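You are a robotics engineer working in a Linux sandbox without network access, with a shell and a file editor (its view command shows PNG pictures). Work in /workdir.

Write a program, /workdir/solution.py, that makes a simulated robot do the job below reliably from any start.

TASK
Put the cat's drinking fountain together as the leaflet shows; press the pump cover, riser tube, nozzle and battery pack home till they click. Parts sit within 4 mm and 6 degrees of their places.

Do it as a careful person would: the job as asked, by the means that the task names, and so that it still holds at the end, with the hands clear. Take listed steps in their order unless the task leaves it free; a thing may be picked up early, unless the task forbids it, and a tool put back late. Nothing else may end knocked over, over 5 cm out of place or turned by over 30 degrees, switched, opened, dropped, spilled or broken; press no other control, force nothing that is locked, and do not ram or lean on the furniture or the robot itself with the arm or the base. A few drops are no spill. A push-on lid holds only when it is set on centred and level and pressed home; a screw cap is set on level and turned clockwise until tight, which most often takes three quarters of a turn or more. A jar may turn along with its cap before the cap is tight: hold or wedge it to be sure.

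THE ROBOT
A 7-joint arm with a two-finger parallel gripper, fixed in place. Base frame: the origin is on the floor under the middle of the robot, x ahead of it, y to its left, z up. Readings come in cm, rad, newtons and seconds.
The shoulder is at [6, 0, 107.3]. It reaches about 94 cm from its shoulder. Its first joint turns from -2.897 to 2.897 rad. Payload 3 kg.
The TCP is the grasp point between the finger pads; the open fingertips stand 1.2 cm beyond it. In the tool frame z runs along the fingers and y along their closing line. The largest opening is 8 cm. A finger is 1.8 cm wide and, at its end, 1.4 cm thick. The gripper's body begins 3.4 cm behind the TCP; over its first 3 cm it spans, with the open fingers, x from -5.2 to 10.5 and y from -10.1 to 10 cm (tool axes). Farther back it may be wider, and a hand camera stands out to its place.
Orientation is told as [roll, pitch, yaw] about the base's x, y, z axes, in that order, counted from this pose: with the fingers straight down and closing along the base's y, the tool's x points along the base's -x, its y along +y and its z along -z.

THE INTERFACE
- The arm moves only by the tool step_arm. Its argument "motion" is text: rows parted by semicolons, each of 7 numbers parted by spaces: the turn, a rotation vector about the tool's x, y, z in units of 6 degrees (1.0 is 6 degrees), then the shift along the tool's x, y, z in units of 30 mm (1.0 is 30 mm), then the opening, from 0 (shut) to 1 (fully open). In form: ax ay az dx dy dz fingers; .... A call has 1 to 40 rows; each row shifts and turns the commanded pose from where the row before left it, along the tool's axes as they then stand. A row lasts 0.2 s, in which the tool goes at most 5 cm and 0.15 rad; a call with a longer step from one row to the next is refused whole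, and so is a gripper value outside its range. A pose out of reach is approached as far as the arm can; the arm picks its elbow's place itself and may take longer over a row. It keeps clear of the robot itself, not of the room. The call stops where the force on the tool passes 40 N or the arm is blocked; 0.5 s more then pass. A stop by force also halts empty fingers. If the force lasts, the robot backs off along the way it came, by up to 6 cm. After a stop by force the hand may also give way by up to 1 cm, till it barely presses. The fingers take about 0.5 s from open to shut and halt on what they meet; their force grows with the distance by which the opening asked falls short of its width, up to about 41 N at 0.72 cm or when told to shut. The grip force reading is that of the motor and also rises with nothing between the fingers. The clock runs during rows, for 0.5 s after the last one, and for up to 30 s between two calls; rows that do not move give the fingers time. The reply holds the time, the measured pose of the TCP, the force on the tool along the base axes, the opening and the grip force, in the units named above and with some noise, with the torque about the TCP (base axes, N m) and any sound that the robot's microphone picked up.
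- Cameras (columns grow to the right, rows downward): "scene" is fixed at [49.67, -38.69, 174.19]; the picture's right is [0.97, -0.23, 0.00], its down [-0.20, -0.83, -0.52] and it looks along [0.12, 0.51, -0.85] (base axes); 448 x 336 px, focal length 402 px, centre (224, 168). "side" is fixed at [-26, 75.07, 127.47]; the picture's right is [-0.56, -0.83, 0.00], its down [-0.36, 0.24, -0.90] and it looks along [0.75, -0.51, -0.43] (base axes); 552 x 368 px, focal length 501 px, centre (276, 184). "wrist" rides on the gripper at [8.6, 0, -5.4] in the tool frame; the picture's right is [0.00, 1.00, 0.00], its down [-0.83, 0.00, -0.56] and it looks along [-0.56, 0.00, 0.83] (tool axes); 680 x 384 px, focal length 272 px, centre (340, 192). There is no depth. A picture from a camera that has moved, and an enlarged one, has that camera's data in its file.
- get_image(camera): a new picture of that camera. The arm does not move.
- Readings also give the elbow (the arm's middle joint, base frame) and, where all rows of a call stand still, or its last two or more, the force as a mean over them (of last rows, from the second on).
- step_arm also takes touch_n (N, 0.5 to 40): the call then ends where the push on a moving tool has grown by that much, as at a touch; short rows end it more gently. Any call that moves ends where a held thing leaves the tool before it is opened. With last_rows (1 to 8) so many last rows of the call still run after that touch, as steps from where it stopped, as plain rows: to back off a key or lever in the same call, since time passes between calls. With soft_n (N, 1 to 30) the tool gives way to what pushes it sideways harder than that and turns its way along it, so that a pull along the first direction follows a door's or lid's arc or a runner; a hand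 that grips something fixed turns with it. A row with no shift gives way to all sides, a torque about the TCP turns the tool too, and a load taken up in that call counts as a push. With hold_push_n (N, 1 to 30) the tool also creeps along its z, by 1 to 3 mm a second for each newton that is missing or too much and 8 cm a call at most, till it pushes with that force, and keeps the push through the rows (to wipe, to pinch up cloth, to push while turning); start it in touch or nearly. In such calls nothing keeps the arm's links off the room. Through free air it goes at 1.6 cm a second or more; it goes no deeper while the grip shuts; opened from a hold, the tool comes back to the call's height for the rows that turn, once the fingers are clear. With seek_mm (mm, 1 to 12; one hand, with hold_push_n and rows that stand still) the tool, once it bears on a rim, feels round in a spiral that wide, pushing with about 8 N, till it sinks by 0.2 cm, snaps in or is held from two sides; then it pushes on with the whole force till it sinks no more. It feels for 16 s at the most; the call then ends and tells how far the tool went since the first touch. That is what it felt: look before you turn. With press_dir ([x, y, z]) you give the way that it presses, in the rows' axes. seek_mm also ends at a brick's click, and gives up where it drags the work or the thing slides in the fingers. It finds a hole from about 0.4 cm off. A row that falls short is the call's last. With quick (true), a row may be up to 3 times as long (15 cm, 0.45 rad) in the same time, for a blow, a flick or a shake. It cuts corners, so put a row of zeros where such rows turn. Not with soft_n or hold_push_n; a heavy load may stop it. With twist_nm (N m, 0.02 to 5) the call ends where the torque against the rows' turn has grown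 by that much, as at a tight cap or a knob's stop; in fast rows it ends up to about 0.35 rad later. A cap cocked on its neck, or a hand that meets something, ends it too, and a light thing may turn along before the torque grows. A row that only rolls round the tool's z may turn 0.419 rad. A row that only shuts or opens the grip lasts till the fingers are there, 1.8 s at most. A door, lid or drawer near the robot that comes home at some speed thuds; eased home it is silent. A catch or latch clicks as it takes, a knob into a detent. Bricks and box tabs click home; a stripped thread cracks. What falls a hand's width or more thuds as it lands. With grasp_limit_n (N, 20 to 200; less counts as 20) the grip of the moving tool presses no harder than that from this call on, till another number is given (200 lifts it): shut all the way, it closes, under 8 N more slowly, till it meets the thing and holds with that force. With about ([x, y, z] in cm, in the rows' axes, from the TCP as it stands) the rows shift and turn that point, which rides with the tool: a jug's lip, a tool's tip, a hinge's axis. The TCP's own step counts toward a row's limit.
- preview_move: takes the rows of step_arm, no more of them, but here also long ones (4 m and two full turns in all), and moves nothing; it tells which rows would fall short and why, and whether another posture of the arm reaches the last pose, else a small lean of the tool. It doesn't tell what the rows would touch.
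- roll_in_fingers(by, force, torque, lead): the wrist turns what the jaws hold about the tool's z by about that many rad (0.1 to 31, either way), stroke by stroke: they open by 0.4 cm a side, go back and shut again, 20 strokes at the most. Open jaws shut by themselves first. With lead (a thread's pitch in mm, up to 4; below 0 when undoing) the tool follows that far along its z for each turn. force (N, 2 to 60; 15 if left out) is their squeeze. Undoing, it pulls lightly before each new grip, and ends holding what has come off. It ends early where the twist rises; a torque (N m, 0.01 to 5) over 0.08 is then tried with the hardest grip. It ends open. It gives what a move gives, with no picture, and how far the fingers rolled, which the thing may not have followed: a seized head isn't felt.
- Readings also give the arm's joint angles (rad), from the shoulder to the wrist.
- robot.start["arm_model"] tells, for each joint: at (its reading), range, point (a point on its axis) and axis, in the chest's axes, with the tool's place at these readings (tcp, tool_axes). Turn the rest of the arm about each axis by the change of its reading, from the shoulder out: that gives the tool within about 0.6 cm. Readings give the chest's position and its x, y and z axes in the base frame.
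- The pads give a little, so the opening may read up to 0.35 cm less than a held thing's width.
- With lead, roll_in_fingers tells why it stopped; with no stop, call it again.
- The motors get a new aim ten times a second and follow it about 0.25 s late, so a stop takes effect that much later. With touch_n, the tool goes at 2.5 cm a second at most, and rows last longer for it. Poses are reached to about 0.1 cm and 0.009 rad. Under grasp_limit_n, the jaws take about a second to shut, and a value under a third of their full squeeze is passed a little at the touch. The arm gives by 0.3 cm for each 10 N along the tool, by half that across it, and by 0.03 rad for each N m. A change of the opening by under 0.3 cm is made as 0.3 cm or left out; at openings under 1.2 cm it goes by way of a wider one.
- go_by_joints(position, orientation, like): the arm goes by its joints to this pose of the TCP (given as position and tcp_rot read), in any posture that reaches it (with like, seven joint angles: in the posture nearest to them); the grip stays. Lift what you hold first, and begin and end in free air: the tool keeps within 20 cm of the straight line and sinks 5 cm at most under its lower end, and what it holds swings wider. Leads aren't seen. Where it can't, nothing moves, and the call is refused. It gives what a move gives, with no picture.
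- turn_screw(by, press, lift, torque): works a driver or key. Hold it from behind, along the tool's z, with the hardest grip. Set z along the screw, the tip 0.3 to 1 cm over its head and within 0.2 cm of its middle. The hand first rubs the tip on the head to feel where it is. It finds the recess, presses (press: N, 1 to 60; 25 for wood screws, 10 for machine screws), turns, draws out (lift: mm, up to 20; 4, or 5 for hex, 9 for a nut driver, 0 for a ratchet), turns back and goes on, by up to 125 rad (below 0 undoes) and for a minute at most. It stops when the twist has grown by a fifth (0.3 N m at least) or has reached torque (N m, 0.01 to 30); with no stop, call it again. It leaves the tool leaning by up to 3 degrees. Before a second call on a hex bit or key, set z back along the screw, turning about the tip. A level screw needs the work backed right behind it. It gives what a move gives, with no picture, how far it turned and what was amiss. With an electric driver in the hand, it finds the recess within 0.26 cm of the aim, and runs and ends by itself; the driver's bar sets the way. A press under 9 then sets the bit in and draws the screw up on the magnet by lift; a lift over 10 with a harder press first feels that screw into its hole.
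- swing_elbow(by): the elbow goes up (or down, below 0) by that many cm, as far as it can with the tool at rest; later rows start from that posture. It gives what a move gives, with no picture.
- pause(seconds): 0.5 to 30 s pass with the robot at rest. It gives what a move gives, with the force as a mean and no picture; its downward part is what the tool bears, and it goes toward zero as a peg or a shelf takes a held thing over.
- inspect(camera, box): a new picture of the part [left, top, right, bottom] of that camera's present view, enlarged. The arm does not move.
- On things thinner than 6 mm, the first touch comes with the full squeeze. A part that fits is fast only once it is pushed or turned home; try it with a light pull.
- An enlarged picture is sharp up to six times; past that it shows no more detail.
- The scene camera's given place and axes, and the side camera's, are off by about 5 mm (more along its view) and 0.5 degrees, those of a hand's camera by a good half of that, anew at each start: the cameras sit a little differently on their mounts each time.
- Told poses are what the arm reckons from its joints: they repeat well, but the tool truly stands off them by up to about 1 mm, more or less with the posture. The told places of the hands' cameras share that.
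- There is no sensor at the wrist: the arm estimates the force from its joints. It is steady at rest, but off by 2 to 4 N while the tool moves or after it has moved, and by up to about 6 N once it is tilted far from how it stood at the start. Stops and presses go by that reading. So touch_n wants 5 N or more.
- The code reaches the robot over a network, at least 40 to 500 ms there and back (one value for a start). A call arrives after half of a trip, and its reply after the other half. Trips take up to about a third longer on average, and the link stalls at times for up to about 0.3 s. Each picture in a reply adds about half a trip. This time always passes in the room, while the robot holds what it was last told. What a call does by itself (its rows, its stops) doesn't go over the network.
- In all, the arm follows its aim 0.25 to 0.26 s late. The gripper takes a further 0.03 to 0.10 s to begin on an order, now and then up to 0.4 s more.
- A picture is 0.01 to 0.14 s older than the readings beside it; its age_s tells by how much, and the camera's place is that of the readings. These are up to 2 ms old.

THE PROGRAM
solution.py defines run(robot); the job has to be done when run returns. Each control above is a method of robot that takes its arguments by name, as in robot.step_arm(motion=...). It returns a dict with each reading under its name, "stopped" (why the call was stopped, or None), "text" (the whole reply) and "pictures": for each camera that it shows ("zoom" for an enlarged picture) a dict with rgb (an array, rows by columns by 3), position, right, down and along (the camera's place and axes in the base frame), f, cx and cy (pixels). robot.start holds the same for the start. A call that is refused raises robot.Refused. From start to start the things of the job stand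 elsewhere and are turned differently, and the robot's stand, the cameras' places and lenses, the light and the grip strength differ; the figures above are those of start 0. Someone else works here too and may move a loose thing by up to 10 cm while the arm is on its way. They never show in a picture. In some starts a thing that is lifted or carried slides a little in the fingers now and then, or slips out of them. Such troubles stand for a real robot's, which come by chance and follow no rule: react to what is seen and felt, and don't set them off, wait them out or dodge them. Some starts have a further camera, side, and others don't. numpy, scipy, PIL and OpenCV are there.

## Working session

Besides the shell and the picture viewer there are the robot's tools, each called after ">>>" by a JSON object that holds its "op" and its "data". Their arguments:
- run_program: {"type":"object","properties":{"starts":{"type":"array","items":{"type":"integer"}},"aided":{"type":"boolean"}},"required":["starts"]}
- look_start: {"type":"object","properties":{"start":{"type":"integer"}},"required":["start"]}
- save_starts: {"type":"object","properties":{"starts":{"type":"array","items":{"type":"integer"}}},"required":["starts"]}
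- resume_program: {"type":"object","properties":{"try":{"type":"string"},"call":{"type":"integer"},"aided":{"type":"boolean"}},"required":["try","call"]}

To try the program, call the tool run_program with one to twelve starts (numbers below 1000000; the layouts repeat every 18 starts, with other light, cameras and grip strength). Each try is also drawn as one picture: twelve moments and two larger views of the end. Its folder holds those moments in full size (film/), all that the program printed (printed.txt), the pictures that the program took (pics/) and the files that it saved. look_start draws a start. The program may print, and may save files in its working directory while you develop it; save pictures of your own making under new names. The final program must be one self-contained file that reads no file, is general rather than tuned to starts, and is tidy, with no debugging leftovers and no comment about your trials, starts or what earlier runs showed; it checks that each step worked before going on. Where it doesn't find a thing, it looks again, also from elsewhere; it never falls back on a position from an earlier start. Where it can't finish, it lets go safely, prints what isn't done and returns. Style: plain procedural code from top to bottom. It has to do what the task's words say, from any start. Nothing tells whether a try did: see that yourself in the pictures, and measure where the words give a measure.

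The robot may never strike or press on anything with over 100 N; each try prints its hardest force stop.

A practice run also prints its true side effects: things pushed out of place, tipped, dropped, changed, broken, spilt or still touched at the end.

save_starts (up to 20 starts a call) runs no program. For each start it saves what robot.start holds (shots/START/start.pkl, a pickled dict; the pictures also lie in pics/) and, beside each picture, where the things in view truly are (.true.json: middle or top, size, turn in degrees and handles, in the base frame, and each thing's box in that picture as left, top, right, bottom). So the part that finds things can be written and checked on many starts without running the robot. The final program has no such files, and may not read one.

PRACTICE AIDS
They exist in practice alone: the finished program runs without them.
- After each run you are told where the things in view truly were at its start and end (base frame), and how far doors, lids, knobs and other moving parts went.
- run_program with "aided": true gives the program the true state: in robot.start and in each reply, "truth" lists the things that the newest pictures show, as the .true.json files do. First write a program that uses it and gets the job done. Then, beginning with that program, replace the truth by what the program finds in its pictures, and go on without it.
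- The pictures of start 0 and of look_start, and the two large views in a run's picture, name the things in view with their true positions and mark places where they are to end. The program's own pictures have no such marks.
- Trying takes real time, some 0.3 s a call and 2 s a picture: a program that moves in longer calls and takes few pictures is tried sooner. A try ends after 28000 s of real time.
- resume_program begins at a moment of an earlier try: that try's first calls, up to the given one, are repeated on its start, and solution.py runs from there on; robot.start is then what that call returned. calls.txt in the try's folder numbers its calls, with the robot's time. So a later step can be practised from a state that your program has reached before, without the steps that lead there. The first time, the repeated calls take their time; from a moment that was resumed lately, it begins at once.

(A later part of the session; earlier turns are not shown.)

```bash
cd /workdir && cp -r src src_072 && wc -l src/*.py && cat src/h_job.py
```

```text
  103 src/a_head.py
  111 src/b_parts.py
  146 src/c_arm.py
  184 src/d_vision.py
  106 src/e_find.py
  145 src/f_plan.py
  397 src/g_look.py
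  501 src/h_job.py
 1693 total


# ---------------------------------------------------------------- picking up and putting down

def grip_at(tip, yaw, lean, place=(0, 0)):
    """The hand with its pads centred over a place and the lowest corner of its fingertips at a height."""
    T = hand_at((*place, tip + 0.9 * np.cos(lean) + 0.75 * abs(np.sin(lean))), yaw, lean)
    return T @ pose((0, 0, -0.3))


def rest_for(kind, hold):
    """How a part so held can be set on the table with the hand clear of it: standing if it can be, else lying."""
    leans = np.arange(-1.5, 1.0, 0.02)
    hands = pose(np.zeros((len(leans), 3)), leans[:, None] * (0, -1, 0)) @ DOWN
    parts = hands @ hold
    floor, tilts = lowest(kind, parts), np.arccos(np.clip(parts[:, 2, 2], -1, 1))
    middles = apply(parts, centre_of(kind)[None])[:, 0]
    lying = middles[:, 2] - floor + 0.5 * tilts + 3 * np.maximum(tilts - 1.6, 0) + 0.05 * abs(leans)
    costs = np.where(tilts < (0.13 if kind in ('impeller', 'riser', 'battery') else 0.5), tilts, 10 + lying)
    body = box_points(HAND_BOXES, 99)
    costs += 300 * np.maximum(floor + 0.55 - apply(hands, body)[..., 2].min(1), 0)
    costs += 300 * np.maximum(floor - 0.05 - apply(hands, box_points(fingers(2), 99))[..., 2].min(1), 0)
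    best = costs.argmin()
    upright = pose(turn=heading(parts[best, :3, 0]) * UP)
    if tilts[best] < 0.04 and apply(upright @ inv(hold), body)[:, 2].min() > 0.51:
        return upright
    return shifted(parts[best], -np.r_[middles[best, :2], floor[best]])


def grips_on_fallen(thing, onward):
    """Ways to hold a part that has fallen over: those that let it be turned upward, or those that only move it."""
    kind, T = thing.kind, thing.pose
    floor, length = lowest(kind, T), 2 * centre_of(kind)[2]
    waist, width = WAISTS[kind]
    upturned = tilt_of(T) > 2.6
    closing = T[:3, 1] if upturned else np.cross(UP, T[:3, 2])
    width = 2.0 if kind == 'battery' and abs(closing @ T[:3, 1]) < 0.7 else width
    if upturned:
        ways = [(length - waist, 0, 0, width)] if kind == 'battery' else [(waist, k * np.pi / 6, 0, width) for k in range(6)]
    elif onward:
        ways = [(waist, 0, 0, width)]
    else:
        ways = [(along, 0, skew, width) for along in (length / 2 + np.array([0, -1.5, 1.5]) if kind in LYING else [waist])
                for skew in np.arange(-7, 8) * 0.15 if abs(skew) < (1.1 if kind == 'riser' else 0.35)]
        ways += [(length / 2, np.pi / 2, 0, length)] if kind == 'battery' else []
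    leans = np.arange(-1.35, 0.9, 0.1) if onward else (0, -0.25, 0.25, -0.5, -0.7)
    lifts, grips = (0, 0.4, 0.8) if width > 4.2 else (0, 0.4), []
    for along, side, skew, across in ways:
        point = apply(T, along * UP[None])[0]
        for flip, lean, lift in product((0, np.pi), leans, lifts):
            tip = max(floor + 0.19, point[2] + 0.3 - 0.9 * np.cos(lean) - 0.75 * abs(np.sin(lean))) + lift
            grip = inv(T) @ grip_at(tip, heading(closing) + np.pi / 2 + side + skew + flip, lean, point[:2])
            cost = 3 * lift + 3 * abs(skew) + (abs(lean - 0.25) if onward else 2 * abs(lean) + 0.3 * abs(along - length / 2))
            tilt = tilt_of(rest_for(kind, inv(grip))) if onward else 0
            if tilt < tilt_of(T) - 0.7:
                grips.append((grip, (across + 1.8 * abs(np.sin(skew))) / np.cos(skew) + 1.7, across, cost + 8 * tilt))
    return grips


def grips_for(thing, onward):
    """Ways to hold a part as (hand pose in its frame, opening, width, cost).

    Those that lead onward let a standing part be fitted and a fallen one be stood up; the others only move it.
    """
    kind = thing.kind
    if tilt_of(thing.pose) > FALLEN and kind in WAISTS:
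        return grips_on_fallen(thing, onward)
    tip, width = GRIPS[kind][0 if onward else 1]
    yaws = np.linspace(0, 2 * np.pi, {'battery': 2, 'riser': 12}.get(kind, 24), endpoint=False)
    leans = (0, 0.15, -0.15, 0.3, -0.3, 0.45, -0.45, -0.6, -0.75)
    if onward:
        leans = leans[:7] if kind in ('basket', 'filter', 'dish', 'flower') else leans[:5] if kind == 'battery' else (0,)
    return [(grip_at(tip, yaw, lean), width + 1.5, width, 4 * abs(lean) + 10 * abs(thing.pose[2, :3] @ level(yaw + np.pi / 2)))
            for yaw, lean in product(yaws, leans)]


def seat_of(thing):
    """The pose in which a part belongs, on the part that takes it as that was last measured."""
    mate, height, entry = STEPS[thing.kind]
    T = named(mate).pose
    if thing.kind == 'filter':
        place = apply(T, POCKETS)[sum(other.fitted for other in job.things if other.kind == 'filter')]
    else:
        place = apply(T, (job.table + height + entry - T[2, 3]) * UP[None])[0]
    return pose((*place[:2], job.table + height), heading(named('holder').pose[:3, 0]) * UP)


def seatings(thing, grip, maps):
    """The turns in which a part so held may go onto its seat: the hand's poses, the turns and their costs.

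    The riser has twelve flats, which have to be in line with those in the basket's hub.
    """
    count, first = {'basket': (3, 0), 'battery': (2, 0), 'riser': (12, 0.5)}.get(thing.kind, (24, 0))
    turns = pose(np.zeros((count, 3)), (np.arange(count)[:, None] + first) * 2 * np.pi / count * UP)
    seat, entry = seat_of(thing), STEPS[thing.kind][2]
    hands = seat @ turns @ grip
    short = np.maximum(0.15 - headroom(maps[0], hands, HAND).min(1), 0)
    costs = risk(maps, shifted(hands, short[:, None] * UP)) + np.where(short < 1.1, 2.5 * short, np.inf)
    costs += strain(shifted(hands, (entry + 3) * UP))
    if thing.kind == 'filter':
        askew = abs(hands[:, :3, 1] @ level(heading(seat[:3, 3] - named('basket').pose[:3, 3])))
        costs += np.where(askew < 0.3, 2 * askew, np.inf)
    for index in np.flatnonzero(np.isfinite(costs)) if thing.kind in ('filter', 'battery') else ():
        eye = (hands[index] @ job.mount)[:3, 3] + (entry + 1) * UP
        costs[index] += 2 * hidden(apply(seat, ring(2.0, entry + 1)), eye, others_than(thing)).mean()
    return hands, turns, costs


def out_of_sight(thing, hand):
    """The share of a part that other things hide from the camera of a hand at this pose."""
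    points = apply(thing.pose, SHAPES[thing.kind][0].points[::10])
    return hidden(points, (hand @ job.mount)[:3, 3], others_than(thing)).mean()


def choose_grip(thing, onward):
    """The best grip on a part that keeps the hand clear of everything and the part in view, or None."""
    grips, maps = grips_for(thing, onward), relief(thing)
    if not grips:
        return None
    hands = thing.pose @ np.array([grip[0] for grip in grips])
    openings = np.minimum([grip[1] for grip in grips], 8)
    costs = np.array([grip[3] for grip in grips]) + job.random.uniform(0, 0.7 * thing.mishaps, len(grips))
    for opening in set(openings):
        costs[openings == opening] += risk(maps, hands[openings == opening], opening)
    order = np.argsort(costs)
    costs[order[40:]] = np.inf
    for index in order[:40][np.isfinite(costs[order[:40]])]:
        costs[index] += 4 * out_of_sight(thing, shifted(hands[index], 5 * UP))
        if onward and tilt_of(thing.pose) < FALLEN:
            costs[index] += seatings(thing, grips[index][0], maps)[2].min()
    best = cheapest(hands, costs, 5)
    return None if best is None else grips[best][:3]


def find_flats():
    """Feel round the standing riser with light grips, then hold it by two of its twelve flats, where it is thinnest."""
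    for _ in range(3):
        start, widths = job.aim, []
        turns = np.arange(5) * np.pi / 30 * np.sign(hand_values(start)[6] - 0.785)
        for turn in turns:
            set_fingers(2.0)
            send([start @ pose(turn=turn * UP)])
            set_fingers(0, grasp_limit_n=20)
            widths.append(job.width)
        thinnest = turns[2] + np.angle(-np.exp(12j * (turns - turns[2])) @ widths) / 12
        set_fingers(2.0)
        send(between(job.aim, start @ pose(turn=thinnest * UP)))
        grasp()
        if job.width < np.mean(widths) - 0.005:
            return


def pick(thing, grip, opening, width):
    """Look at a part once more from just above it and take it. Returns False if it lies the other way round."""
    before = thing.pose
    job.opening = min(opening, 8)
    travel(shifted(before @ grip, 5 * UP))
    if out_of_sight(thing, job.tool) < 0.5 and not measure(thing, 0.8):
        thing.pose, thing.last_seen = None, middle_of(thing)
        raise RuntimeError('it is no longer where it was')
    if (thing.pose[:3, 2] @ before[:3, 2]) < 0.9:
        return False
    goal = thing.pose @ grip
    move(shifted(goal, 3 * UP))
    if lower(goal, 0.5, 7) > 0.3:
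        raise RuntimeError('the hand met something on its way down')
    if thing.kind == 'sleeve':
        set_fingers(FOAM_OPENING)
        job.opening = min(job.opening, job.width)       # dented foam would not follow the fingers outward
    else:
        grasp()
    slack = 1.1 if thing.kind == 'sleeve' or opening > width + 2 else 0.5
    if not gripping(width) or abs(job.width - (width - 0.15)) > slack:
        raise RuntimeError('the fingers missed it')
    hold = inv(job.tool) @ thing.pose
    swing = np.cross(hold[:3, 2], (0, 1, 0))
    if width < 6:
        hold = pose(turn=-np.arcsin(hold[1, 2]) * swing / norm(swing)) @ hold
    hold[1, 3] -= apply(hold, centre_of(thing.kind)[None])[0, 1]
    job.held, job.hold, thing.width = thing, hold, width
    if thing.kind == 'riser' and tilt_of(thing.pose) < 0.1:
        find_flats()
    return True


def measure_hold(more=np.zeros((0, 3))):
    """Measure how the part now sits in the fingers. Returns the picture, which also shows the further points, or None."""
    kind = job.held.kind
    turning = TURNING.get(kind, 0) if abs(job.hold[2, 2]) > 0.85 else 0.1
    squash = np.diag([1, job.width / job.held.width if kind == 'sleeve' else 1, 1, 1])
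    for wide in (1, 3):
        pic = picture(np.vstack([around(kind, job.tool @ job.hold, 0.7 * wide), more]))
        reach, spread = np.array([(0.5, 0.1, 0.7, 0.02, 0.2), (0.2, 0.05, 0.2, 0.01, 0.06)]) * wide
        T, quality = fit([pic], SHAPES[kind], pic.tool @ squash @ job.hold, (*reach, turning), (),
                         pic.tool @ pose((0, 0, 0.6)), (*spread, turning))
        if quality > 0.28:
            hold = inv(pic.tool @ squash) @ T
            job.hold = pose(hold[:3, 3], turn_of(hold))
            return pic
    return None


def let_go():
    """Open the fingers a little, then lift the hand straight off the part."""
    thing, job.held = job.held, None
    thing.pose = job.tool @ job.hold
    set_fingers(max(job.width + 1.3, thing.width + 1))
    rise(2.5, 1.0)
    rise(4)


def bare(points):
    """Whether each point has been seen to be bare table."""
    return np.any([share(view, view.table, points[..., None, :]) > 0 for view in job.views], 0)


def put_down():
    """Set the held part on a free spot of the table, standing if the grip allows it."""
    thing = job.held
    maps, radius, rest = relief(thing), LOOKS[thing.kind][2], rest_for(thing.kind, job.hold)
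    spots = np.array([on_table(r, job.toward + a) for r in np.arange(34, 68, 3.0) for a in np.arange(-1.5, 1.5, 3.5 / r)])
    rings = spots[:, None] + np.vstack([ring(r, 0, 16) for r in np.arange(0.5, radius + 3, 1.0)])
    free = (maps[1][lookup(maps[1], cells(rings))].max(1) == 0) & (bare(rings[:, -16:]).mean(1) > 0.9)
    spots = spots[free & (norm(spots - named('bowl').pose[:3, 3], axis=1) > 20)]
    spots = spots[np.argsort(norm(spots - job.tool[:3, 3], axis=1))]
    places = np.array([pose(spot, (bearing(spot) + turn) * UP) @ rest for spot in spots[::1 + len(spots) // 40]
                       for turn in np.arange(12) * np.pi / 6]).reshape(-1, 4, 4)
    if not len(places):
        raise RuntimeError('there is no free spot on the table')
    hands = places @ inv(job.hold)
    costs = risk(maps, hands, thing.width + 1.5) + 0.02 * norm(places[:, :3, 3] - job.tool[:3, 3], axis=1)
    for grip, opening, _, _ in sorted(grips_for(SimpleNamespace(kind=thing.kind, pose=rest), True), key=lambda g: g[3])[:1]:
        costs += np.minimum(risk(maps, shifted(places @ grip, 0.5 * UP), opening), 10)
    facing = (hands[:, :2, 2] * level(heading((hands[:, :3, 3] - job.shoulder).T))[:, :2]).sum(1)
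    costs += np.where(hands[:, 2, 2] > -0.6, 2 * (1 + facing), 0)
    costs += 4 * np.maximum(abs(heading((places[:, :3, 3] - job.shoulder).T)) - 1.6, 0)
    best = cheapest(hands, costs, 4)
    if best is None:
        raise RuntimeError('no free spot on the table can be reached')
    travel(shifted(hands[best], 3 * UP), feeling=True)
    measured = measure_hold() is not None
    goal = places[best] @ inv(job.hold)
    lower(shifted(goal, 1.0 * UP), 0.5)
    lower(shifted(goal, (-0.25 if measured else -1.5) * UP), 0.15)
    let_go()
    thing.pose, thing.astray = places[best], not measured or tilt_of(rest) > 0


# ---------------------------------------------------------------- fitting the parts

def measure_seat(thing, grip):
    """Measure the seat of a part so wide that it will hide it, from where the hand is going to hold the part."""
    mate = named(STEPS[thing.kind][0])
    hands, _, costs = seatings(thing, grip, relief(thing))
    travel(shifted(hands[costs.argmin()], (STEPS[thing.kind][2] + 2.5) * UP))
    pic = picture(around(mate.kind, mate.pose, 1))
    T, quality = fit([pic], SHAPES[mate.kind], mate.pose, (0.5, 0.5, 0, 0, 0, TURNING.get(mate.kind, 0)), others_than(mate))
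    if quality < 0.3:
        raise RuntimeError('its seat is not where it was')
    mate.pose = T


def line_up(thing, turn, height, aside):
    """Hold the part over its seat, measuring both in one picture, till they are in line."""
    mate = named(STEPS[thing.kind][0])
    for _ in range(3):
        pic = measure_hold(apply(seat_of(thing), ring(2.6, STEPS[thing.kind][2])))
        if pic is None or tilt_of(pic.tool @ job.hold) > 0.25:
            raise RuntimeError('it is not in the fingers as it should be')
        others = others_than(mate) + [(SHAPES[thing.kind], pic.tool @ job.hold)]
        turning = TURNING.get(mate.kind, 0)
        if thing.kind not in WIDE:
            T, quality = fit([pic], SHAPES[mate.kind], mate.pose, (0.4, 0.4, 0, 0, 0, turning), others,
                             spread=(0.1, 0.1, 0, 0, 0, turning))
            if quality < 0.26:
                raise RuntimeError('its seat is not where it was')
            if quality > 0.4:
                mate.pose = T
        goal = shifted(seat_of(thing) @ turn @ inv(job.hold), aside)
        off = (goal @ job.hold - pic.tool @ job.hold)[:2, 3]
        there = norm(off) < 0.12 and norm(turn_of(inv(goal) @ pic.tool)) < 0.02
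        move(shifted(goal, height * UP), 1.0)
        if there:
            break
    return goal


def work_down(goal):
    """Ease a part that has caught on the riser past the catch, rocking and twisting it under a firm push."""
    heights = []
    while job.tool[2, 3] > goal[2, 3] + 0.3 and len(heights) < 14:
        heights.append(job.tool[2, 3])
        if len(heights) > 4 and heights[-5] < heights[-1] + 0.1:
            break
        pressed = shifted(goal, max(heights[-1] - goal[2, 3] - min(0.45 + 0.15 * len(heights), 0.9), 0) * UP)
        pivot = pose((pressed @ job.hold)[:3, 3] + UP)
        turns = (*0.04 * level(len(heights) + np.arange(5) * np.pi / 2), (-1) ** len(heights) * 0.5 * UP, 0 * UP)
        way = [job.aim, pressed] + [pivot @ pose(turn=turn) @ inv(pivot) @ pressed for turn in turns]
        send([T for a, b in zip(way, way[1:]) for T in between(a, b, 0.3, 0.08)] + [pressed] * 2)
        check_hold()
        if job.force[2] < 7:
            lower(goal, 0.2)
    ease_off()


def bring_home(thing, seated):
    """Lower the held part onto its seat, feeling for the way in, and press it till it clicks if it is one that does.

    Returns False if it found no way in and has to be lifted again.
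    """
    kind, job.clicked = thing.kind, False
    floor = max(0.12 - headroom(relief(thing)[0], seated, HAND).min(), 0.05)
    enough = seated[2, 3] + max(floor + 0.25, CLICKS.get(kind, 0))
    lower(shifted(seated, floor * UP), 0.2)
    if kind in ('basket', 'flower'):
        if job.tool[2, 3] > seated[2, 3] + STEPS[kind][2] - 0.25:
            return False
        work_down(shifted(seated, floor * UP))
        return True
    if job.tool[2, 3] > enough and floor < 0.1:
        push(10, seek_mm=3)
        ease_off()
    if job.tool[2, 3] > enough:
        return False
    if kind in CLICKS:
        for force in (12, 17, 22, 26, 30, 30, 30):
            if not job.clicked:
                push(force)
        ease_off()
        thing.clicked |= job.clicked
    return True


def insert(thing):
    """Carry the held part to its seat, bring it home and let it go."""
    hands, turns, costs = seatings(thing, inv(job.hold), relief(thing))
    entry = STEPS[thing.kind][2]
    best = cheapest(hands, costs, entry + 2)
    if best is None:
        raise RuntimeError('its seat cannot be reached with this grip')
    travel(shifted(hands[best], (entry + 1.5) * UP), feeling=True)
    for aside in np.vstack([np.zeros((2, 3)), ring(0.15, 0, 6)[[0, 3, 1, 4, 2, 5]]]):
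        seated = line_up(thing, turns[best], entry + 0.8, aside)
        if bring_home(thing, seated):
            let_go()
            thing.pose = seat_of(thing) @ turns[best]
            return
        rise(entry + 0.8 + seated[2, 3] - job.tool[2, 3], 1.0)
    raise RuntimeError('it would not go in')


def upright_on_seat(thing):
    """The pose on its seat that a part would have in its present turn."""
    return pose(seat_of(thing)[:3, 3], heading(thing.pose[:3, 0]) * UP)


def note_if_home(thing):
    """Count a part as fitted if it has been measured on its seat and, if it is one that clicks, has clicked."""
    seat = upright_on_seat(thing)
    miss = thing.pose[:3, 3] - seat[:3, 3]
    if norm(miss[:2]) < 0.35 and abs(miss[2]) < 0.35 and tilt_of(thing.pose) < 0.09 and (thing.clicked or thing.kind not in CLICKS):
        thing.pose, thing.fitted = shifted(seat, miss * (1, 1, 0)), True
    return thing.fitted


def check_seated(thing):
    """Look whether the part that was just let go sits on its seat, and note exactly where."""
    set_fingers(8)
    pic = picture(around(thing.kind, thing.pose, 1.5))
    shape, others, turning = SHAPES[thing.kind], others_than(thing), TURNING.get(thing.kind, 0)
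    thing.pose, quality = fit([pic], shape, thing.pose, (0.4, 0.4, 0.6, 0.1, 0.1, turning), others,
                              spread=(0.2, 0.2, 0.2, 0.03, 0.03, turning))
    if quality < 0.3 or not note_if_home(thing):
        raise RuntimeError('it does not seem to sit home')
    thing.pose = fit([pic], shape, thing.pose, (0.2, 0.2, 0, 0, 0, turning), others)[0]


def advance(thing):
    """Bring a part that has been found one stage nearer to its seat: move it, stand it up, fit it or push it home."""
    miss = thing.pose[:3, 3] - seat_of(thing)[:3, 3]
    entered = norm(miss[:2]) < 0.5 and miss[2] < STEPS[thing.kind][2] - 0.2 and tilt_of(thing.pose) < 0.2
    fallen = tilt_of(thing.pose) > FALLEN
    onward = choose_grip(thing, True)
    grip = onward or choose_grip(thing, False)
    if grip is None:
        raise RuntimeError('the hand cannot get at it')
    if onward and thing.kind in WIDE and not entered:
        measure_seat(thing, grip[0])
    if not pick(thing, *grip):
        return
    if entered:
        seat = upright_on_seat(thing)
        bring_home(thing, seat @ inv(job.hold))
        let_go()
        thing.pose = seat
        check_seated(thing)
    elif onward and not fallen:
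        rise(2.5, 1.0)
        insert(thing)
        check_seated(thing)
    else:
        rise(2.5, 1.0)
        rise(4)
        measure_hold()
        put_down()


def put_aside():
    if job.held:
        rise(5, 1.5)
        put_down()


def set_down_here():
    if job.held:
        lower(shifted(job.aim, (job.table + 1.5 - job.aim[2, 3]) * UP), 0.4)
        let_go()


def draw_back():
    job.held = None
    set_fingers(job.width + 1)
    rise(5, 1.5)


def get_clear():
    """After a mishap: put down what the hand still holds, on a free spot or else right below, and lift the hand."""
    for step in (put_aside, set_down_here, draw_back):
        try:
            step()
        except Exception as trouble:
            print('While getting clear: %s.' % trouble)


def fit_part(thing):
    """Get one part onto its seat, trying afresh after a mishap. Returns whether it is fitted."""
    troubles = ['']
    while not thing.fitted and len(troubles) < 15:
        try:
            job.opening = 8
            if troubles[-1]:
                check_bowl()
            if not locate(thing):
                raise RuntimeError('it is not to be found')
            thing.astray = False
            if not note_if_home(thing):
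                advance(thing)
            troubles.append('')
        except Exception as trouble:
            print('The %s: %s.' % (thing.kind, trouble))
            troubles.append(str(trouble))
            get_clear()
            thing.mishaps, thing.astray = thing.mishaps + 1, True
        if troubles.count('it is not to be found') == 2 or troubles.count('the hand cannot get at it') == 4:
            break
    return thing.fitted


def begin(robot):
    job.robot, job.offset, job.mount_error, job.clicked = robot, np.eye(4), np.eye(4), False
    note(robot.start)
    job.aim, job.opening, job.held, job.hold = job.tool, 8, None, None
    job.mount = inv(job.tool) @ camera_of(robot.start['pictures']['wrist'])
    job.shoulder = np.add(robot.start['chest position'], robot.start['arm_model']['point'][0])
    job.table, job.leaflet, job.views, job.random = 74.0, None, [], np.random.default_rng(0)
    kinds = ['bowl', 'holder', 'block'] + [kind for kind in STEPS for _ in range(3 if kind == 'filter' else 1)]
    job.things = [SimpleNamespace(kind=kind, pose=None, last_seen=None, fitted=kind in ('bowl', 'holder'), seen=False,
                                  astray=False, clicked=False, mishaps=0) for kind in kinds]
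    scene = camera_of(robot.start['pictures']['scene'])
    job.middle = scene[:3, 3] + scene[:3, 2] * (job.table - scene[2, 3]) / scene[2, 2]
    job.toward = bearing(job.middle)


def get_bearings():
    """Find the bowl and the leaflet and calibrate the camera, starting over if that goes wrong."""
    for _ in range(3):
        try:
            find_bowl()
            if job.leaflet is None:
                find_leaflet()
            calibrate()
            return
        except RuntimeError as trouble:
            print('Looking again: %s.' % trouble)
    raise RuntimeError('the bowl and the leaflet could not be measured')


def run(robot):
    begin(robot)
    parts = [thing for thing in job.things if thing.kind in STEPS]
    try:
        get_bearings()
        survey()
        for thing in parts:
            if not fit_part(thing):
                break
        rise(8)
    except Exception as trouble:
        print('Stopped: %s.' % trouble)
    left = [thing.kind for thing in parts if not thing.fitted]
    print('Not fitted: %s.' % ', '.join(left) if left else 'The fountain is put together.')
```

```bash
cd /workdir && cat src/g_look.py
```

```text
# ---------------------------------------------------------------- looking

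def camera_of(raw):
    axes = Rotation.from_matrix(np.array([raw['right'], raw['down'], raw['along']]).T)
    return pose(raw['position'], axes.as_rotvec())


def picture(points=None):
    """A wrist picture, enlarged round these points if any are given."""
    if points is None:
        raw = job.robot.get_image(camera='wrist')['pictures']['wrist']
    else:
        lens = job.robot.start['pictures']['wrist']
        size = np.array(lens['rgb'].shape[1::-1])
        whole = SimpleNamespace(pose=job.tool @ inv(job.offset) @ job.mount @ job.mount_error,
                                f=lens['f'], centre=np.array([lens['cx'], lens['cy']]))
        pixels = np.clip(project(whole, points), 0, size)
        half = size * np.clip((np.ptp(pixels, axis=0) / size).max() * 0.5, 0.1, 0.5)
        middle = np.clip((pixels.min(0) + pixels.max(0)) / 2, half, size - half)
        box = [int(v) for v in np.r_[middle - half, middle + half]]
        raw = job.robot.inspect(camera='wrist', box=box)['pictures']['zoom']
    tool = camera_of(raw) @ inv(job.mount) @ job.offset
    boxes = [SimpleNamespace(low=low, high=high, section=None) for low, high in fingers(job.width)]
    pic = SimpleNamespace(rgb=raw['rgb'], pose=camera_of(raw) @ job.mount_error, f=raw['f'], tool=tool, width=job.width,
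                          centre=np.array([raw['cx'], raw['cy']]) - 0.5, size=np.array(raw['rgb'].shape[1::-1]),
                          fingers=(boxes, tool))
    find_edges(pic)
    return pic


def around(kind, T, margin):
    """Points that enclose a thing with a margin, to frame a picture of it."""
    points = apply(T, SHAPES[kind][0].points[::3])
    return np.vstack([points + margin * side for side in ring(1, 0, 4)])


def look_at(point, distance, lean=-0.45, rolls=(0.0, 0.8, -0.8)):
    """Aim the wrist camera at a point from as near as can be to the given lean and roll of the hand."""
    poses, costs = [], []
    for roll in rolls:
        for other in lean + np.arange(-3, 7) * 0.14:
            T = hand_at((0, 0, 0), bearing(point) + roll, other)
            poses.append(shifted(T, point - apply(T @ job.mount, distance * UP[None])[0]))
            costs.append(3 * abs(other - lean) + 0.5 * abs(roll - rolls[0]))
    poses = np.array(poses)
    costs += risk(relief(), shifted(poses, -2 * UP), 8) + 0.2 * np.maximum(32 - norm(poses[:, :2, 3] - job.shoulder[:2], axis=1), 0)
    best = cheapest(poses, costs)
    if best is None:
        raise RuntimeError('there is no way to look there')
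    travel(poses[best])


def named(kind):
    return next(thing for thing in job.things if thing.kind == kind)


def centre_of(kind):
    return (SHAPES[kind][0].low + SHAPES[kind][0].high) / 2


def middle_of(thing):
    return apply(thing.pose, centre_of(thing.kind)[None])[0]


def lowest(kind, poses):
    return apply(poses, SHAPES[kind][0].points[::2])[..., 2].min(-1)


def others_than(*things):
    return [(SHAPES[other.kind], other.pose) for other in job.things
            if other.pose is not None and not any(other is thing for thing in (*things, job.held))]


def overview(point, distance=42):
    look_at(point, distance)
    pic = picture()
    find_colours(pic)
    return pic


def views_of(point, distance, radius=None):
    """Pictures of a place from up to three sides, enlarged round it if a radius is given."""
    pics = []
    for rolls in ((-1.5, -1.0, -0.5), (0.0, 0.3, -0.3), (1.7, 1.1, 0.55)):
        try:
            look_at(point, distance, 0.0, rolls)
        except RuntimeError as trouble:
            print('A view was left out: %s.' % trouble)
            continue
        pics.append(picture(None if radius is None else point + np.vstack([np.eye(3), -np.eye(3)]) * radius))
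    return pics


def sightings(pics, kind):
    """Where the pictures show a thing of this kind, the surest place first."""
    rest = inv(LYING.get(kind, np.eye(4)))
    seen = sorted((found for pic in pics for found in spot(pic, kind)), key=lambda found: -found[0])
    places = []
    while seen:
        same = [norm((T @ rest - seen[0][1] @ rest)[:3, 3]) < 1.5 for _, T in seen]
        scores = [score for (score, _), alike in zip(seen, same) if alike] + [0]
        if scores[0] > 0.42:
            places.append((scores[0] + 0.25 * scores[1], seen[0][1]))
        seen = [found for found, alike in zip(seen, same) if not alike]
    return [T for _, T in sorted(places, key=lambda place: -place[0])]


def blank_leaflet(pic):
    if job.leaflet is not None:
        blank(pic, apply(job.leaflet, leaflet_points((-1.03, 1.03), (-0.01, 1))))


def blank_fountain(pic):
    blank(pic, apply(named('bowl').pose, np.vstack([ring(8.7, 0, 24), ring(8.8, 8.4, 24)])))
    if named('holder').pose is not None:
        blank(pic, apply(named('holder').pose, corners((-2, -3, 0), (2, 3, 3.9))))
    blank_leaflet(pic)


def take_stock(pics):
    """Note where the pictures show the loose things, and mark those that they show as seen."""
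    for pic in pics:
        blank_fountain(pic)
    for thing in job.things:
        thing.seen = False
    for kind in LOOKS:
        loose = [thing for thing in job.things if thing.kind == kind and not thing.fitted]
        places = [SimpleNamespace(kind=kind, pose=T) for T in sightings(pics, kind)] if loose else []
        for other in (thing for thing in job.things if thing.seen):
            reach = LOOKS[other.kind][2] + 0.5 * min(LOOKS[kind][2], 2)
            places = [place for place in places if norm((middle_of(place) - middle_of(other))[:2]) > reach]
        for limit in (2.5, 14, np.inf):
            for thing in (thing for thing in loose if not thing.seen):
                old = None if thing.pose is None else middle_of(thing)
                in_view = old is not None and any(share(pic, pic.clear, old + ring(2, 0)) > 0.9 for pic in pics)
                if (limit == 14 and not in_view) or (limit == np.inf) != (old is None):
                    continue
                near = [place for place in places if old is None or norm(middle_of(place) - old) < limit]
                if near:
                    reverse = kind == 'battery' and old is not None and near[0].pose[:3, 2] @ thing.pose[:3, 2] < 0
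                    thing.pose, thing.seen = near[0].pose @ END_FOR_END if reverse else near[0].pose, True
                    places = [place for place in places if place is not near[0]]


def find_bowl():
    """Find the bowl, beginning in the direction in which the scene camera sees the table."""
    for radius, turn in ((55, 0), (66, -0.25), (66, 0.25), (44, 0.3), (44, -0.3), (55, 0.6), (55, -0.6), (78, 0)):
        pic = overview(on_table(radius, job.toward + turn))
        _, _, sizes, centres = cv2.connectedComponentsWithStats(np.uint8(pic.masks['pale blue']))
        for index in 1 + np.argsort(-sizes[1:, cv2.CC_STAT_AREA])[:2]:
            T = pose(on_plane(pic, centres[index][None], job.table + 4)[0] - 4 * UP)
            for reach in (7, 1):
                T, quality = fit([pic], SHAPES['bowl'], T, (reach, reach, 0, 0, 0, 0))
            if quality > 0.47 and sizes[index, cv2.CC_STAT_AREA] > 1500:
                named('bowl').pose, job.middle = T, T[:3, 3]
                return
    raise RuntimeError('the bowl is not to be seen')


def find_leaflet():
    """Find the leaflet, which stands at the back of the table, behind the parts."""
    toward = (job.toward + bearing(job.middle)) / 2
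    for radius, turn, apart in ((69, 0, 0.19), (76, 0, 0.25), (69, 0.25, 0.15), (69, -0.25, 0.15)):
        pics = [overview(on_table(radius, toward + turn + side)) for side in (-apart, apart)]
        for pic in pics:
            blank_fountain(pic)
        T, score = leaflet_in(pics, on_table(77, toward + turn))
        if score > 0.8:
            job.leaflet = T
            return
    raise RuntimeError('the leaflet is not to be seen')


def calibrate():
    """Look at the bowl from four sides to learn how the camera truly sits, then at the open fingers."""
    bowl = named('bowl')
    pics, terms, sums = [], [np.diag(1 / np.array([9, 9, 0.1, 0.4, 0.4, 0.4, 0.005, 0.005, 0.005]))], [np.zeros(9)]
    for roll, lean, distance in ((-1.5, -0.1, 23), (0, -0.5, 28), (0, -0.05, 20), (1.55, -0.1, 23), (3.1, -0.15, 22)):
        look_at(bowl.pose[:3, 3] + 5 * UP, distance, lean, (roll,))
        pics.append(picture(around('bowl', bowl.pose, 3)))
        T, quality = fit(pics[-1:], SHAPES['bowl'], bowl.pose, (1.5, 1.5, 1.5, 0.02, 0.02, 0), frame=shifted(bowl.pose, 7 * UP))
        for height in (1, 8.4) if quality > 0.45 else ():
            seen, axes = apply(T, height * UP[None])[0], pics[-1].pose[:3, :3]
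            terms.append(np.c_[np.eye(3), -axes, np.cross(np.eye(3), seen - pics[-1].pose[:3, 3]) @ axes] / 0.05)
            sums.append((seen - height * UP - bowl.pose[:3, 3]) / 0.05)
    answer = np.linalg.lstsq(np.vstack(terms), np.concatenate(sums), rcond=None)[0]
    if len(terms) < 7 or (np.vstack(terms) @ answer - np.concatenate(sums)).std() > 3:
        raise RuntimeError('the bowl could not be measured')
    job.table += answer[2]
    bowl.pose = shifted(bowl.pose, answer[:3])
    job.mount_error = pose(answer[3:6], answer[6:])
    for pic in pics:
        pic.pose = pic.pose @ job.mount_error
    find_holder(pics)
    pic = picture(apply(job.tool, corners((-1.3, -6, -1), (1.3, 6, 1.5))))
    pic.fingers = ((), pic.tool)
    T, quality = fit([pic], FINGER_EDGES, pic.tool, (0.25, 0.25, 0.25, 0, 0, 0), frame=pic.tool)
    if quality > 0.5:
        job.offset = inv(pic.tool) @ T
        job.aim, job.tool = job.aim @ job.offset, job.tool @ job.offset


def find_holder(pics):
    """Turn the bowl's pose till the battery holder on its side is where the pictures show it."""
    bowl, turns = named('bowl'), np.arange(0, 2 * np.pi, 0.015)
    scores = np.zeros(len(turns))
    for part in np.array_split(np.arange(len(turns)), 30):
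        poses = pose(np.tile(bowl.pose[:3, 3], (len(part), 1)), turns[part, None] * UP) @ HOLDER
        for pic in pics:
            points, tangents = shown(pic, SHAPES['holder'], poses[len(part) // 2], [(SHAPES['bowl'], bowl.pose)])
            if len(points):
                scores[part] += len(points) * (match(pic, points, tangents, poses, 2.0) - 0.2)
    bowl.pose = pose(bowl.pose[:3, 3], turns[scores.argmax()] * UP)
    named('holder').pose = bowl.pose @ HOLDER


def check_bowl():
    """Look whether the bowl still stands where it did; if not, find it again, with all that is in it."""
    bowl = named('bowl')
    top, before = named('dish') if named('dish').fitted else bowl, bowl.pose
    pic = overview(middle_of(top), 38)
    T, quality = fit([pic], SHAPES[top.kind], top.pose, (0.8, 0.8, 0, 0, 0, 0), others_than(top))
    if quality > 0.35 and norm((T - top.pose)[:3, 3]) < 0.3:
        return
    T = fit([pic], SHAPES[top.kind][:1], top.pose, (11, 11, 0, 0, 0, 0))[0]
    pics = views_of(np.r_[T[:2, 3], job.table + 5], 24, 13)
    T, quality = fit(pics, SHAPES[top.kind][:1], T, (1.5, 1.5, 0, 0, 0, 0))
    if quality > 0.35 and norm((T - top.pose)[:3, 3]) > 0.2:
        bowl.pose = shifted(before, (T - top.pose)[:3, 3])
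        find_holder(pics)
        for thing in job.things:
            if thing.fitted and thing.kind in STEPS:
                thing.pose = bowl.pose @ inv(before) @ thing.pose


def survey():
    """Look the table over in front of the leaflet; for what is still missing, look again from nearer by."""
    wide = [(x, -24, 42) for x in (-36, -12, 12, 36)]
    close = [(x, y, 30) for x, y in ((38, -36), (13, -36), (-13, -36), (-38, -36), (-38, -10), (-13, -10), (13, -10), (38, -10))]
    pics = []
    for views in (wide, close):
        for x, y, distance in views:
            try:
                pics.append(overview(apply(job.leaflet, np.array([[x, y, 0]]))[0], distance))
            except RuntimeError as trouble:
                print('A view was left out: %s.' % trouble)
        take_stock(pics)
        if all(thing.pose is not None for thing in job.things if thing.kind in STEPS):
            break
    job.views += [SimpleNamespace(pose=pic.pose, f=pic.f, centre=pic.centre, size=pic.size, table=pic.masks['table'])
                  for pic in pics]


def turn_basket(pic, T, others):
    """The basket's pose, turned so that its pockets lie where the picture shows them."""
    points, tangents = outline(pic.pose[:3, 3], SHAPES['basket'][1:], T, others)
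    poses = T @ pose(np.zeros((140, 3)), np.arange(-70, 70)[:, None] * 0.015 * UP)
    return poses[match(pic, points, tangents, poses, 3.0).argmax()]


def patch_end(pic, T):
    """+1 if the battery's black patch shows at its top, -1 if at its foot, 0 if neither end shows well."""
    for sign, z in ((1, 6.2), (-1, 0)):
        face = apply(T, patch(0.35, 0.9, z))
        toward = pic.pose[:3, 3] - face[0]
        if sign * toward @ T[:3, 2] > 0.25 * norm(toward) and visible(pic, face, others_than(named('battery'))).mean() > 0.7:
            red, green, _ = np.median(pic.rgb[lookup(pic.rgb, project(pic, face))], 0) + 3.0
            return sign if green < 1.35 * red else -sign
    return 0


def measure(thing, reach, enough=0.3):
    """Measure a thing that rests as it is thought to, within reach cm. Returns whether it is there."""
    kind, others = thing.kind, others_than(thing)
    pic = picture(around(kind, thing.pose, reach))
    turning = TURNING.get(kind, 0.0 if tilt_of(thing.pose) < 0.15 else 0.2) if tilt_of(thing.pose) < FALLEN else 0.2
    guesses, pivot = [thing.pose], pose(middle_of(thing))
    if kind == 'riser' and tilt_of(thing.pose) > FALLEN:
        guesses.append(pivot @ pose(turn=np.pi * UP) @ inv(pivot) @ thing.pose)
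    if kind == 'basket':
        rim = fit([pic], SHAPES[kind][:1], thing.pose, (reach, reach, 0, 0, 0, 0), others)[0]
        guesses = [turn_basket(pic, rim, ())]
    T, quality = max((fit([pic], SHAPES[kind], T, (reach, reach, 0, 0, 0, turning), others, pivot) for T in guesses),
                     key=lambda result: result[1])
    if quality > enough:
        thing.pose = T @ END_FOR_END if kind == 'battery' and patch_end(pic, T) < 0 else T
    return quality > enough


def confirm(thing):
    """Look for a part that rests in the usual way at or near its last place. Returns whether it is there."""
    for _ in range(2):
        before = middle_of(thing)
        pic = overview(before, 32 if LOOKS[thing.kind][2] > 7 else 28)
        if tilt_of(thing.pose) > FALLEN or thing.kind not in LYING:
            take_stock([pic])
        if norm(middle_of(thing) - before) < 4:
            break
    return measure(thing, 1.2, 0.38)


def colour_peaks(pics, thing, near):
    """Up to three points round a place where the pictures agree that there is something of a part's colour."""
    colour, _, radius = LOOKS[thing.kind]
    grid = np.mgrid[-14:14:0.5, -14:14:0.5, 0.7:13:0.5].reshape(3, -1).T + (*near[:2], job.table)
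    shares = []
    for pic in pics:
        pic.clear[:] = True
        blank_leaflet(pic)
        for other in job.things:
            confusing = not other.fitted and (LOOKS[other.kind][2] < 7 or thing.kind in ('impeller', 'riser'))
            if other is not thing and other.pose is not None and (confusing or other.kind in ('holder', 'filter')):
                blank(pic, around(other.kind, other.pose, 0.5))
        mask = pic.masks[colour] | pic.masks['black' if thing.kind == 'impeller' else colour]
        blurred = cv2.GaussianBlur(np.float32(mask & pic.clear), (0, 0), 0.5 * radius * pic.f / norm(pic.pose[:3, 3] - near))
        pixels = project(pic, grid)
        shares.append(blurred[lookup(blurred, pixels)] * in_frame(pic, pixels))
    shares = np.sort(shares, axis=0)
    scores, peaks = shares[-1] * shares[-2] * (0.3 + shares[0]), []
    while len(peaks) < 3 and scores.max() > 0.012:
        peaks.append(grid[scores.argmax()])
        scores[norm(grid - peaks[-1], axis=1) < 2 + 1.5 * radius] = 0
    return peaks


def pose_in(pics, thing, point, reach):
    """The pose, however tilted, that best explains these pictures of a part with its middle near a point."""
    kind, others, centre = thing.kind, others_than(thing), centre_of(thing.kind)
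    shape = SHAPES[kind][:1] if kind == 'basket' else SHAPES[kind]
    steepest = {'basket': 1.0, 'dish': 1.0, 'filter': 1.6, 'sleeve': 1.6, 'battery': 1.6}.get(kind, 3.2)
    shifts = np.random.default_rng(0).uniform(-reach, reach, (700, 3))
    blur = 0.17 * reach * pics[0].f / norm(pics[0].pose[:3, 3] - point)
    trials = []
    for tilt in np.arange(0, steepest, np.pi / 10):
        for yaw in np.linspace(0, 2 * np.pi, 20 if kind == 'battery' else int(1.5 + 19 * np.sin(tilt)), endpoint=False):
            for spin in {'impeller': (0, np.pi / 6), 'battery': (0, np.pi / 2)}.get(kind, (0,)):
                T = pose(point, yaw * UP) @ pose(turn=(0, tilt, 0)) @ pose(-centre, spin * UP)
                poses = shifted(T, np.maximum(shifts, (-reach, -reach, job.table - lowest(kind, T))))
                scores = sum((match(*view, poses, blur) for view in outlines(pics, shape, T, others, 50)), np.zeros(len(poses)))
                trials.append((scores.max(), poses[scores.argmax()]))
    results, spin = [], 0.3 if kind in ('impeller', 'battery') else 0
    for _, T in trials[:1] + sorted(trials[1:], key=lambda trial: -trial[0])[:9]:
        for size in (0.4 * reach, 0.15):
            T, quality = fit(pics, shape, T, (size, size, size, 0.2, 0.2, spin), others, T @ pose(centre))
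        count = sum(len(points) for _, points, _ in outlines(pics, shape, T, others))
        results.append((np.sqrt(count) * (quality - 0.2), T, quality))
    return max(results, key=lambda result: result[0])[1:]


def examine(thing, point, reach):
    """Look closely from three sides at what may be a part, and note how it lies. Returns whether it is that part."""
    kind, radius = thing.kind, LOOKS[thing.kind][2]
    pics = views_of(point, 19 + 1.2 * radius, 1.3 * radius + reach + 1)
    T, quality = pose_in(pics, thing, point, reach) if len(pics) > 1 else (None, 0)
    if quality < 0.36:
        return False
    if abs(lowest(kind, T) - job.table) < 0.35:
        T = pose(T[:3, 3], heading(T[:3, 0]) * UP) if tilt_of(T) < 0.12 else T
        T = shifted(T, (job.table - lowest(kind, T)) * UP)
    if kind == 'basket':
        T = turn_basket(pics[1], T, others_than(thing))
    thing.pose = T @ END_FOR_END if kind == 'battery' and sum(patch_end(pic, T) for pic in pics) < 0 else T
    return True


def hunt(thing, near):
    """Look for a part round a place, whether it stands, has fallen over or lies on something. Returns whether it is found."""
    pics = views_of(np.r_[near[:2], job.table + 2], 32)
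    for pic in pics:
        find_colours(pic)
    thing.pose = None
    take_stock(pics)
    leads = [(middle_of(thing), 1.0)] if thing.seen else []
    if LOOKS[thing.kind][2] > 7:
        leads.append((np.r_[near[:2], job.table + 6], 6.0))
    elif len(pics) > 1:
        leads += [(peak, 0.7 + 0.25 * LOOKS[thing.kind][2]) for peak in colour_peaks(pics, thing, near)]
    if any(examine(thing, point, reach) for point, reach in leads):
        return True
    thing.pose = None
    return False


def locate(thing):
    """Find a loose part: where it was last seen, near there, by the bowl, or else anywhere on the table."""
    if thing.pose is not None:
        thing.last_seen = middle_of(thing)
        if examine(thing, thing.last_seen, 1.0) if thing.astray else confirm(thing):
            return True
    if thing.last_seen is not None and (hunt(thing, thing.last_seen) or hunt(thing, middle_of(named('bowl')))):
        return True
    survey()
    places = [] if thing.pose is None else [middle_of(thing)]
    places += list(apply(job.leaflet, np.array([(x, y, 0) for x in (-12, 12, -36, 36) for y in (-34, -12)])))
    return any(hunt(thing, place) for place in places if norm((place - job.shoulder)[:2]) < 90)
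```

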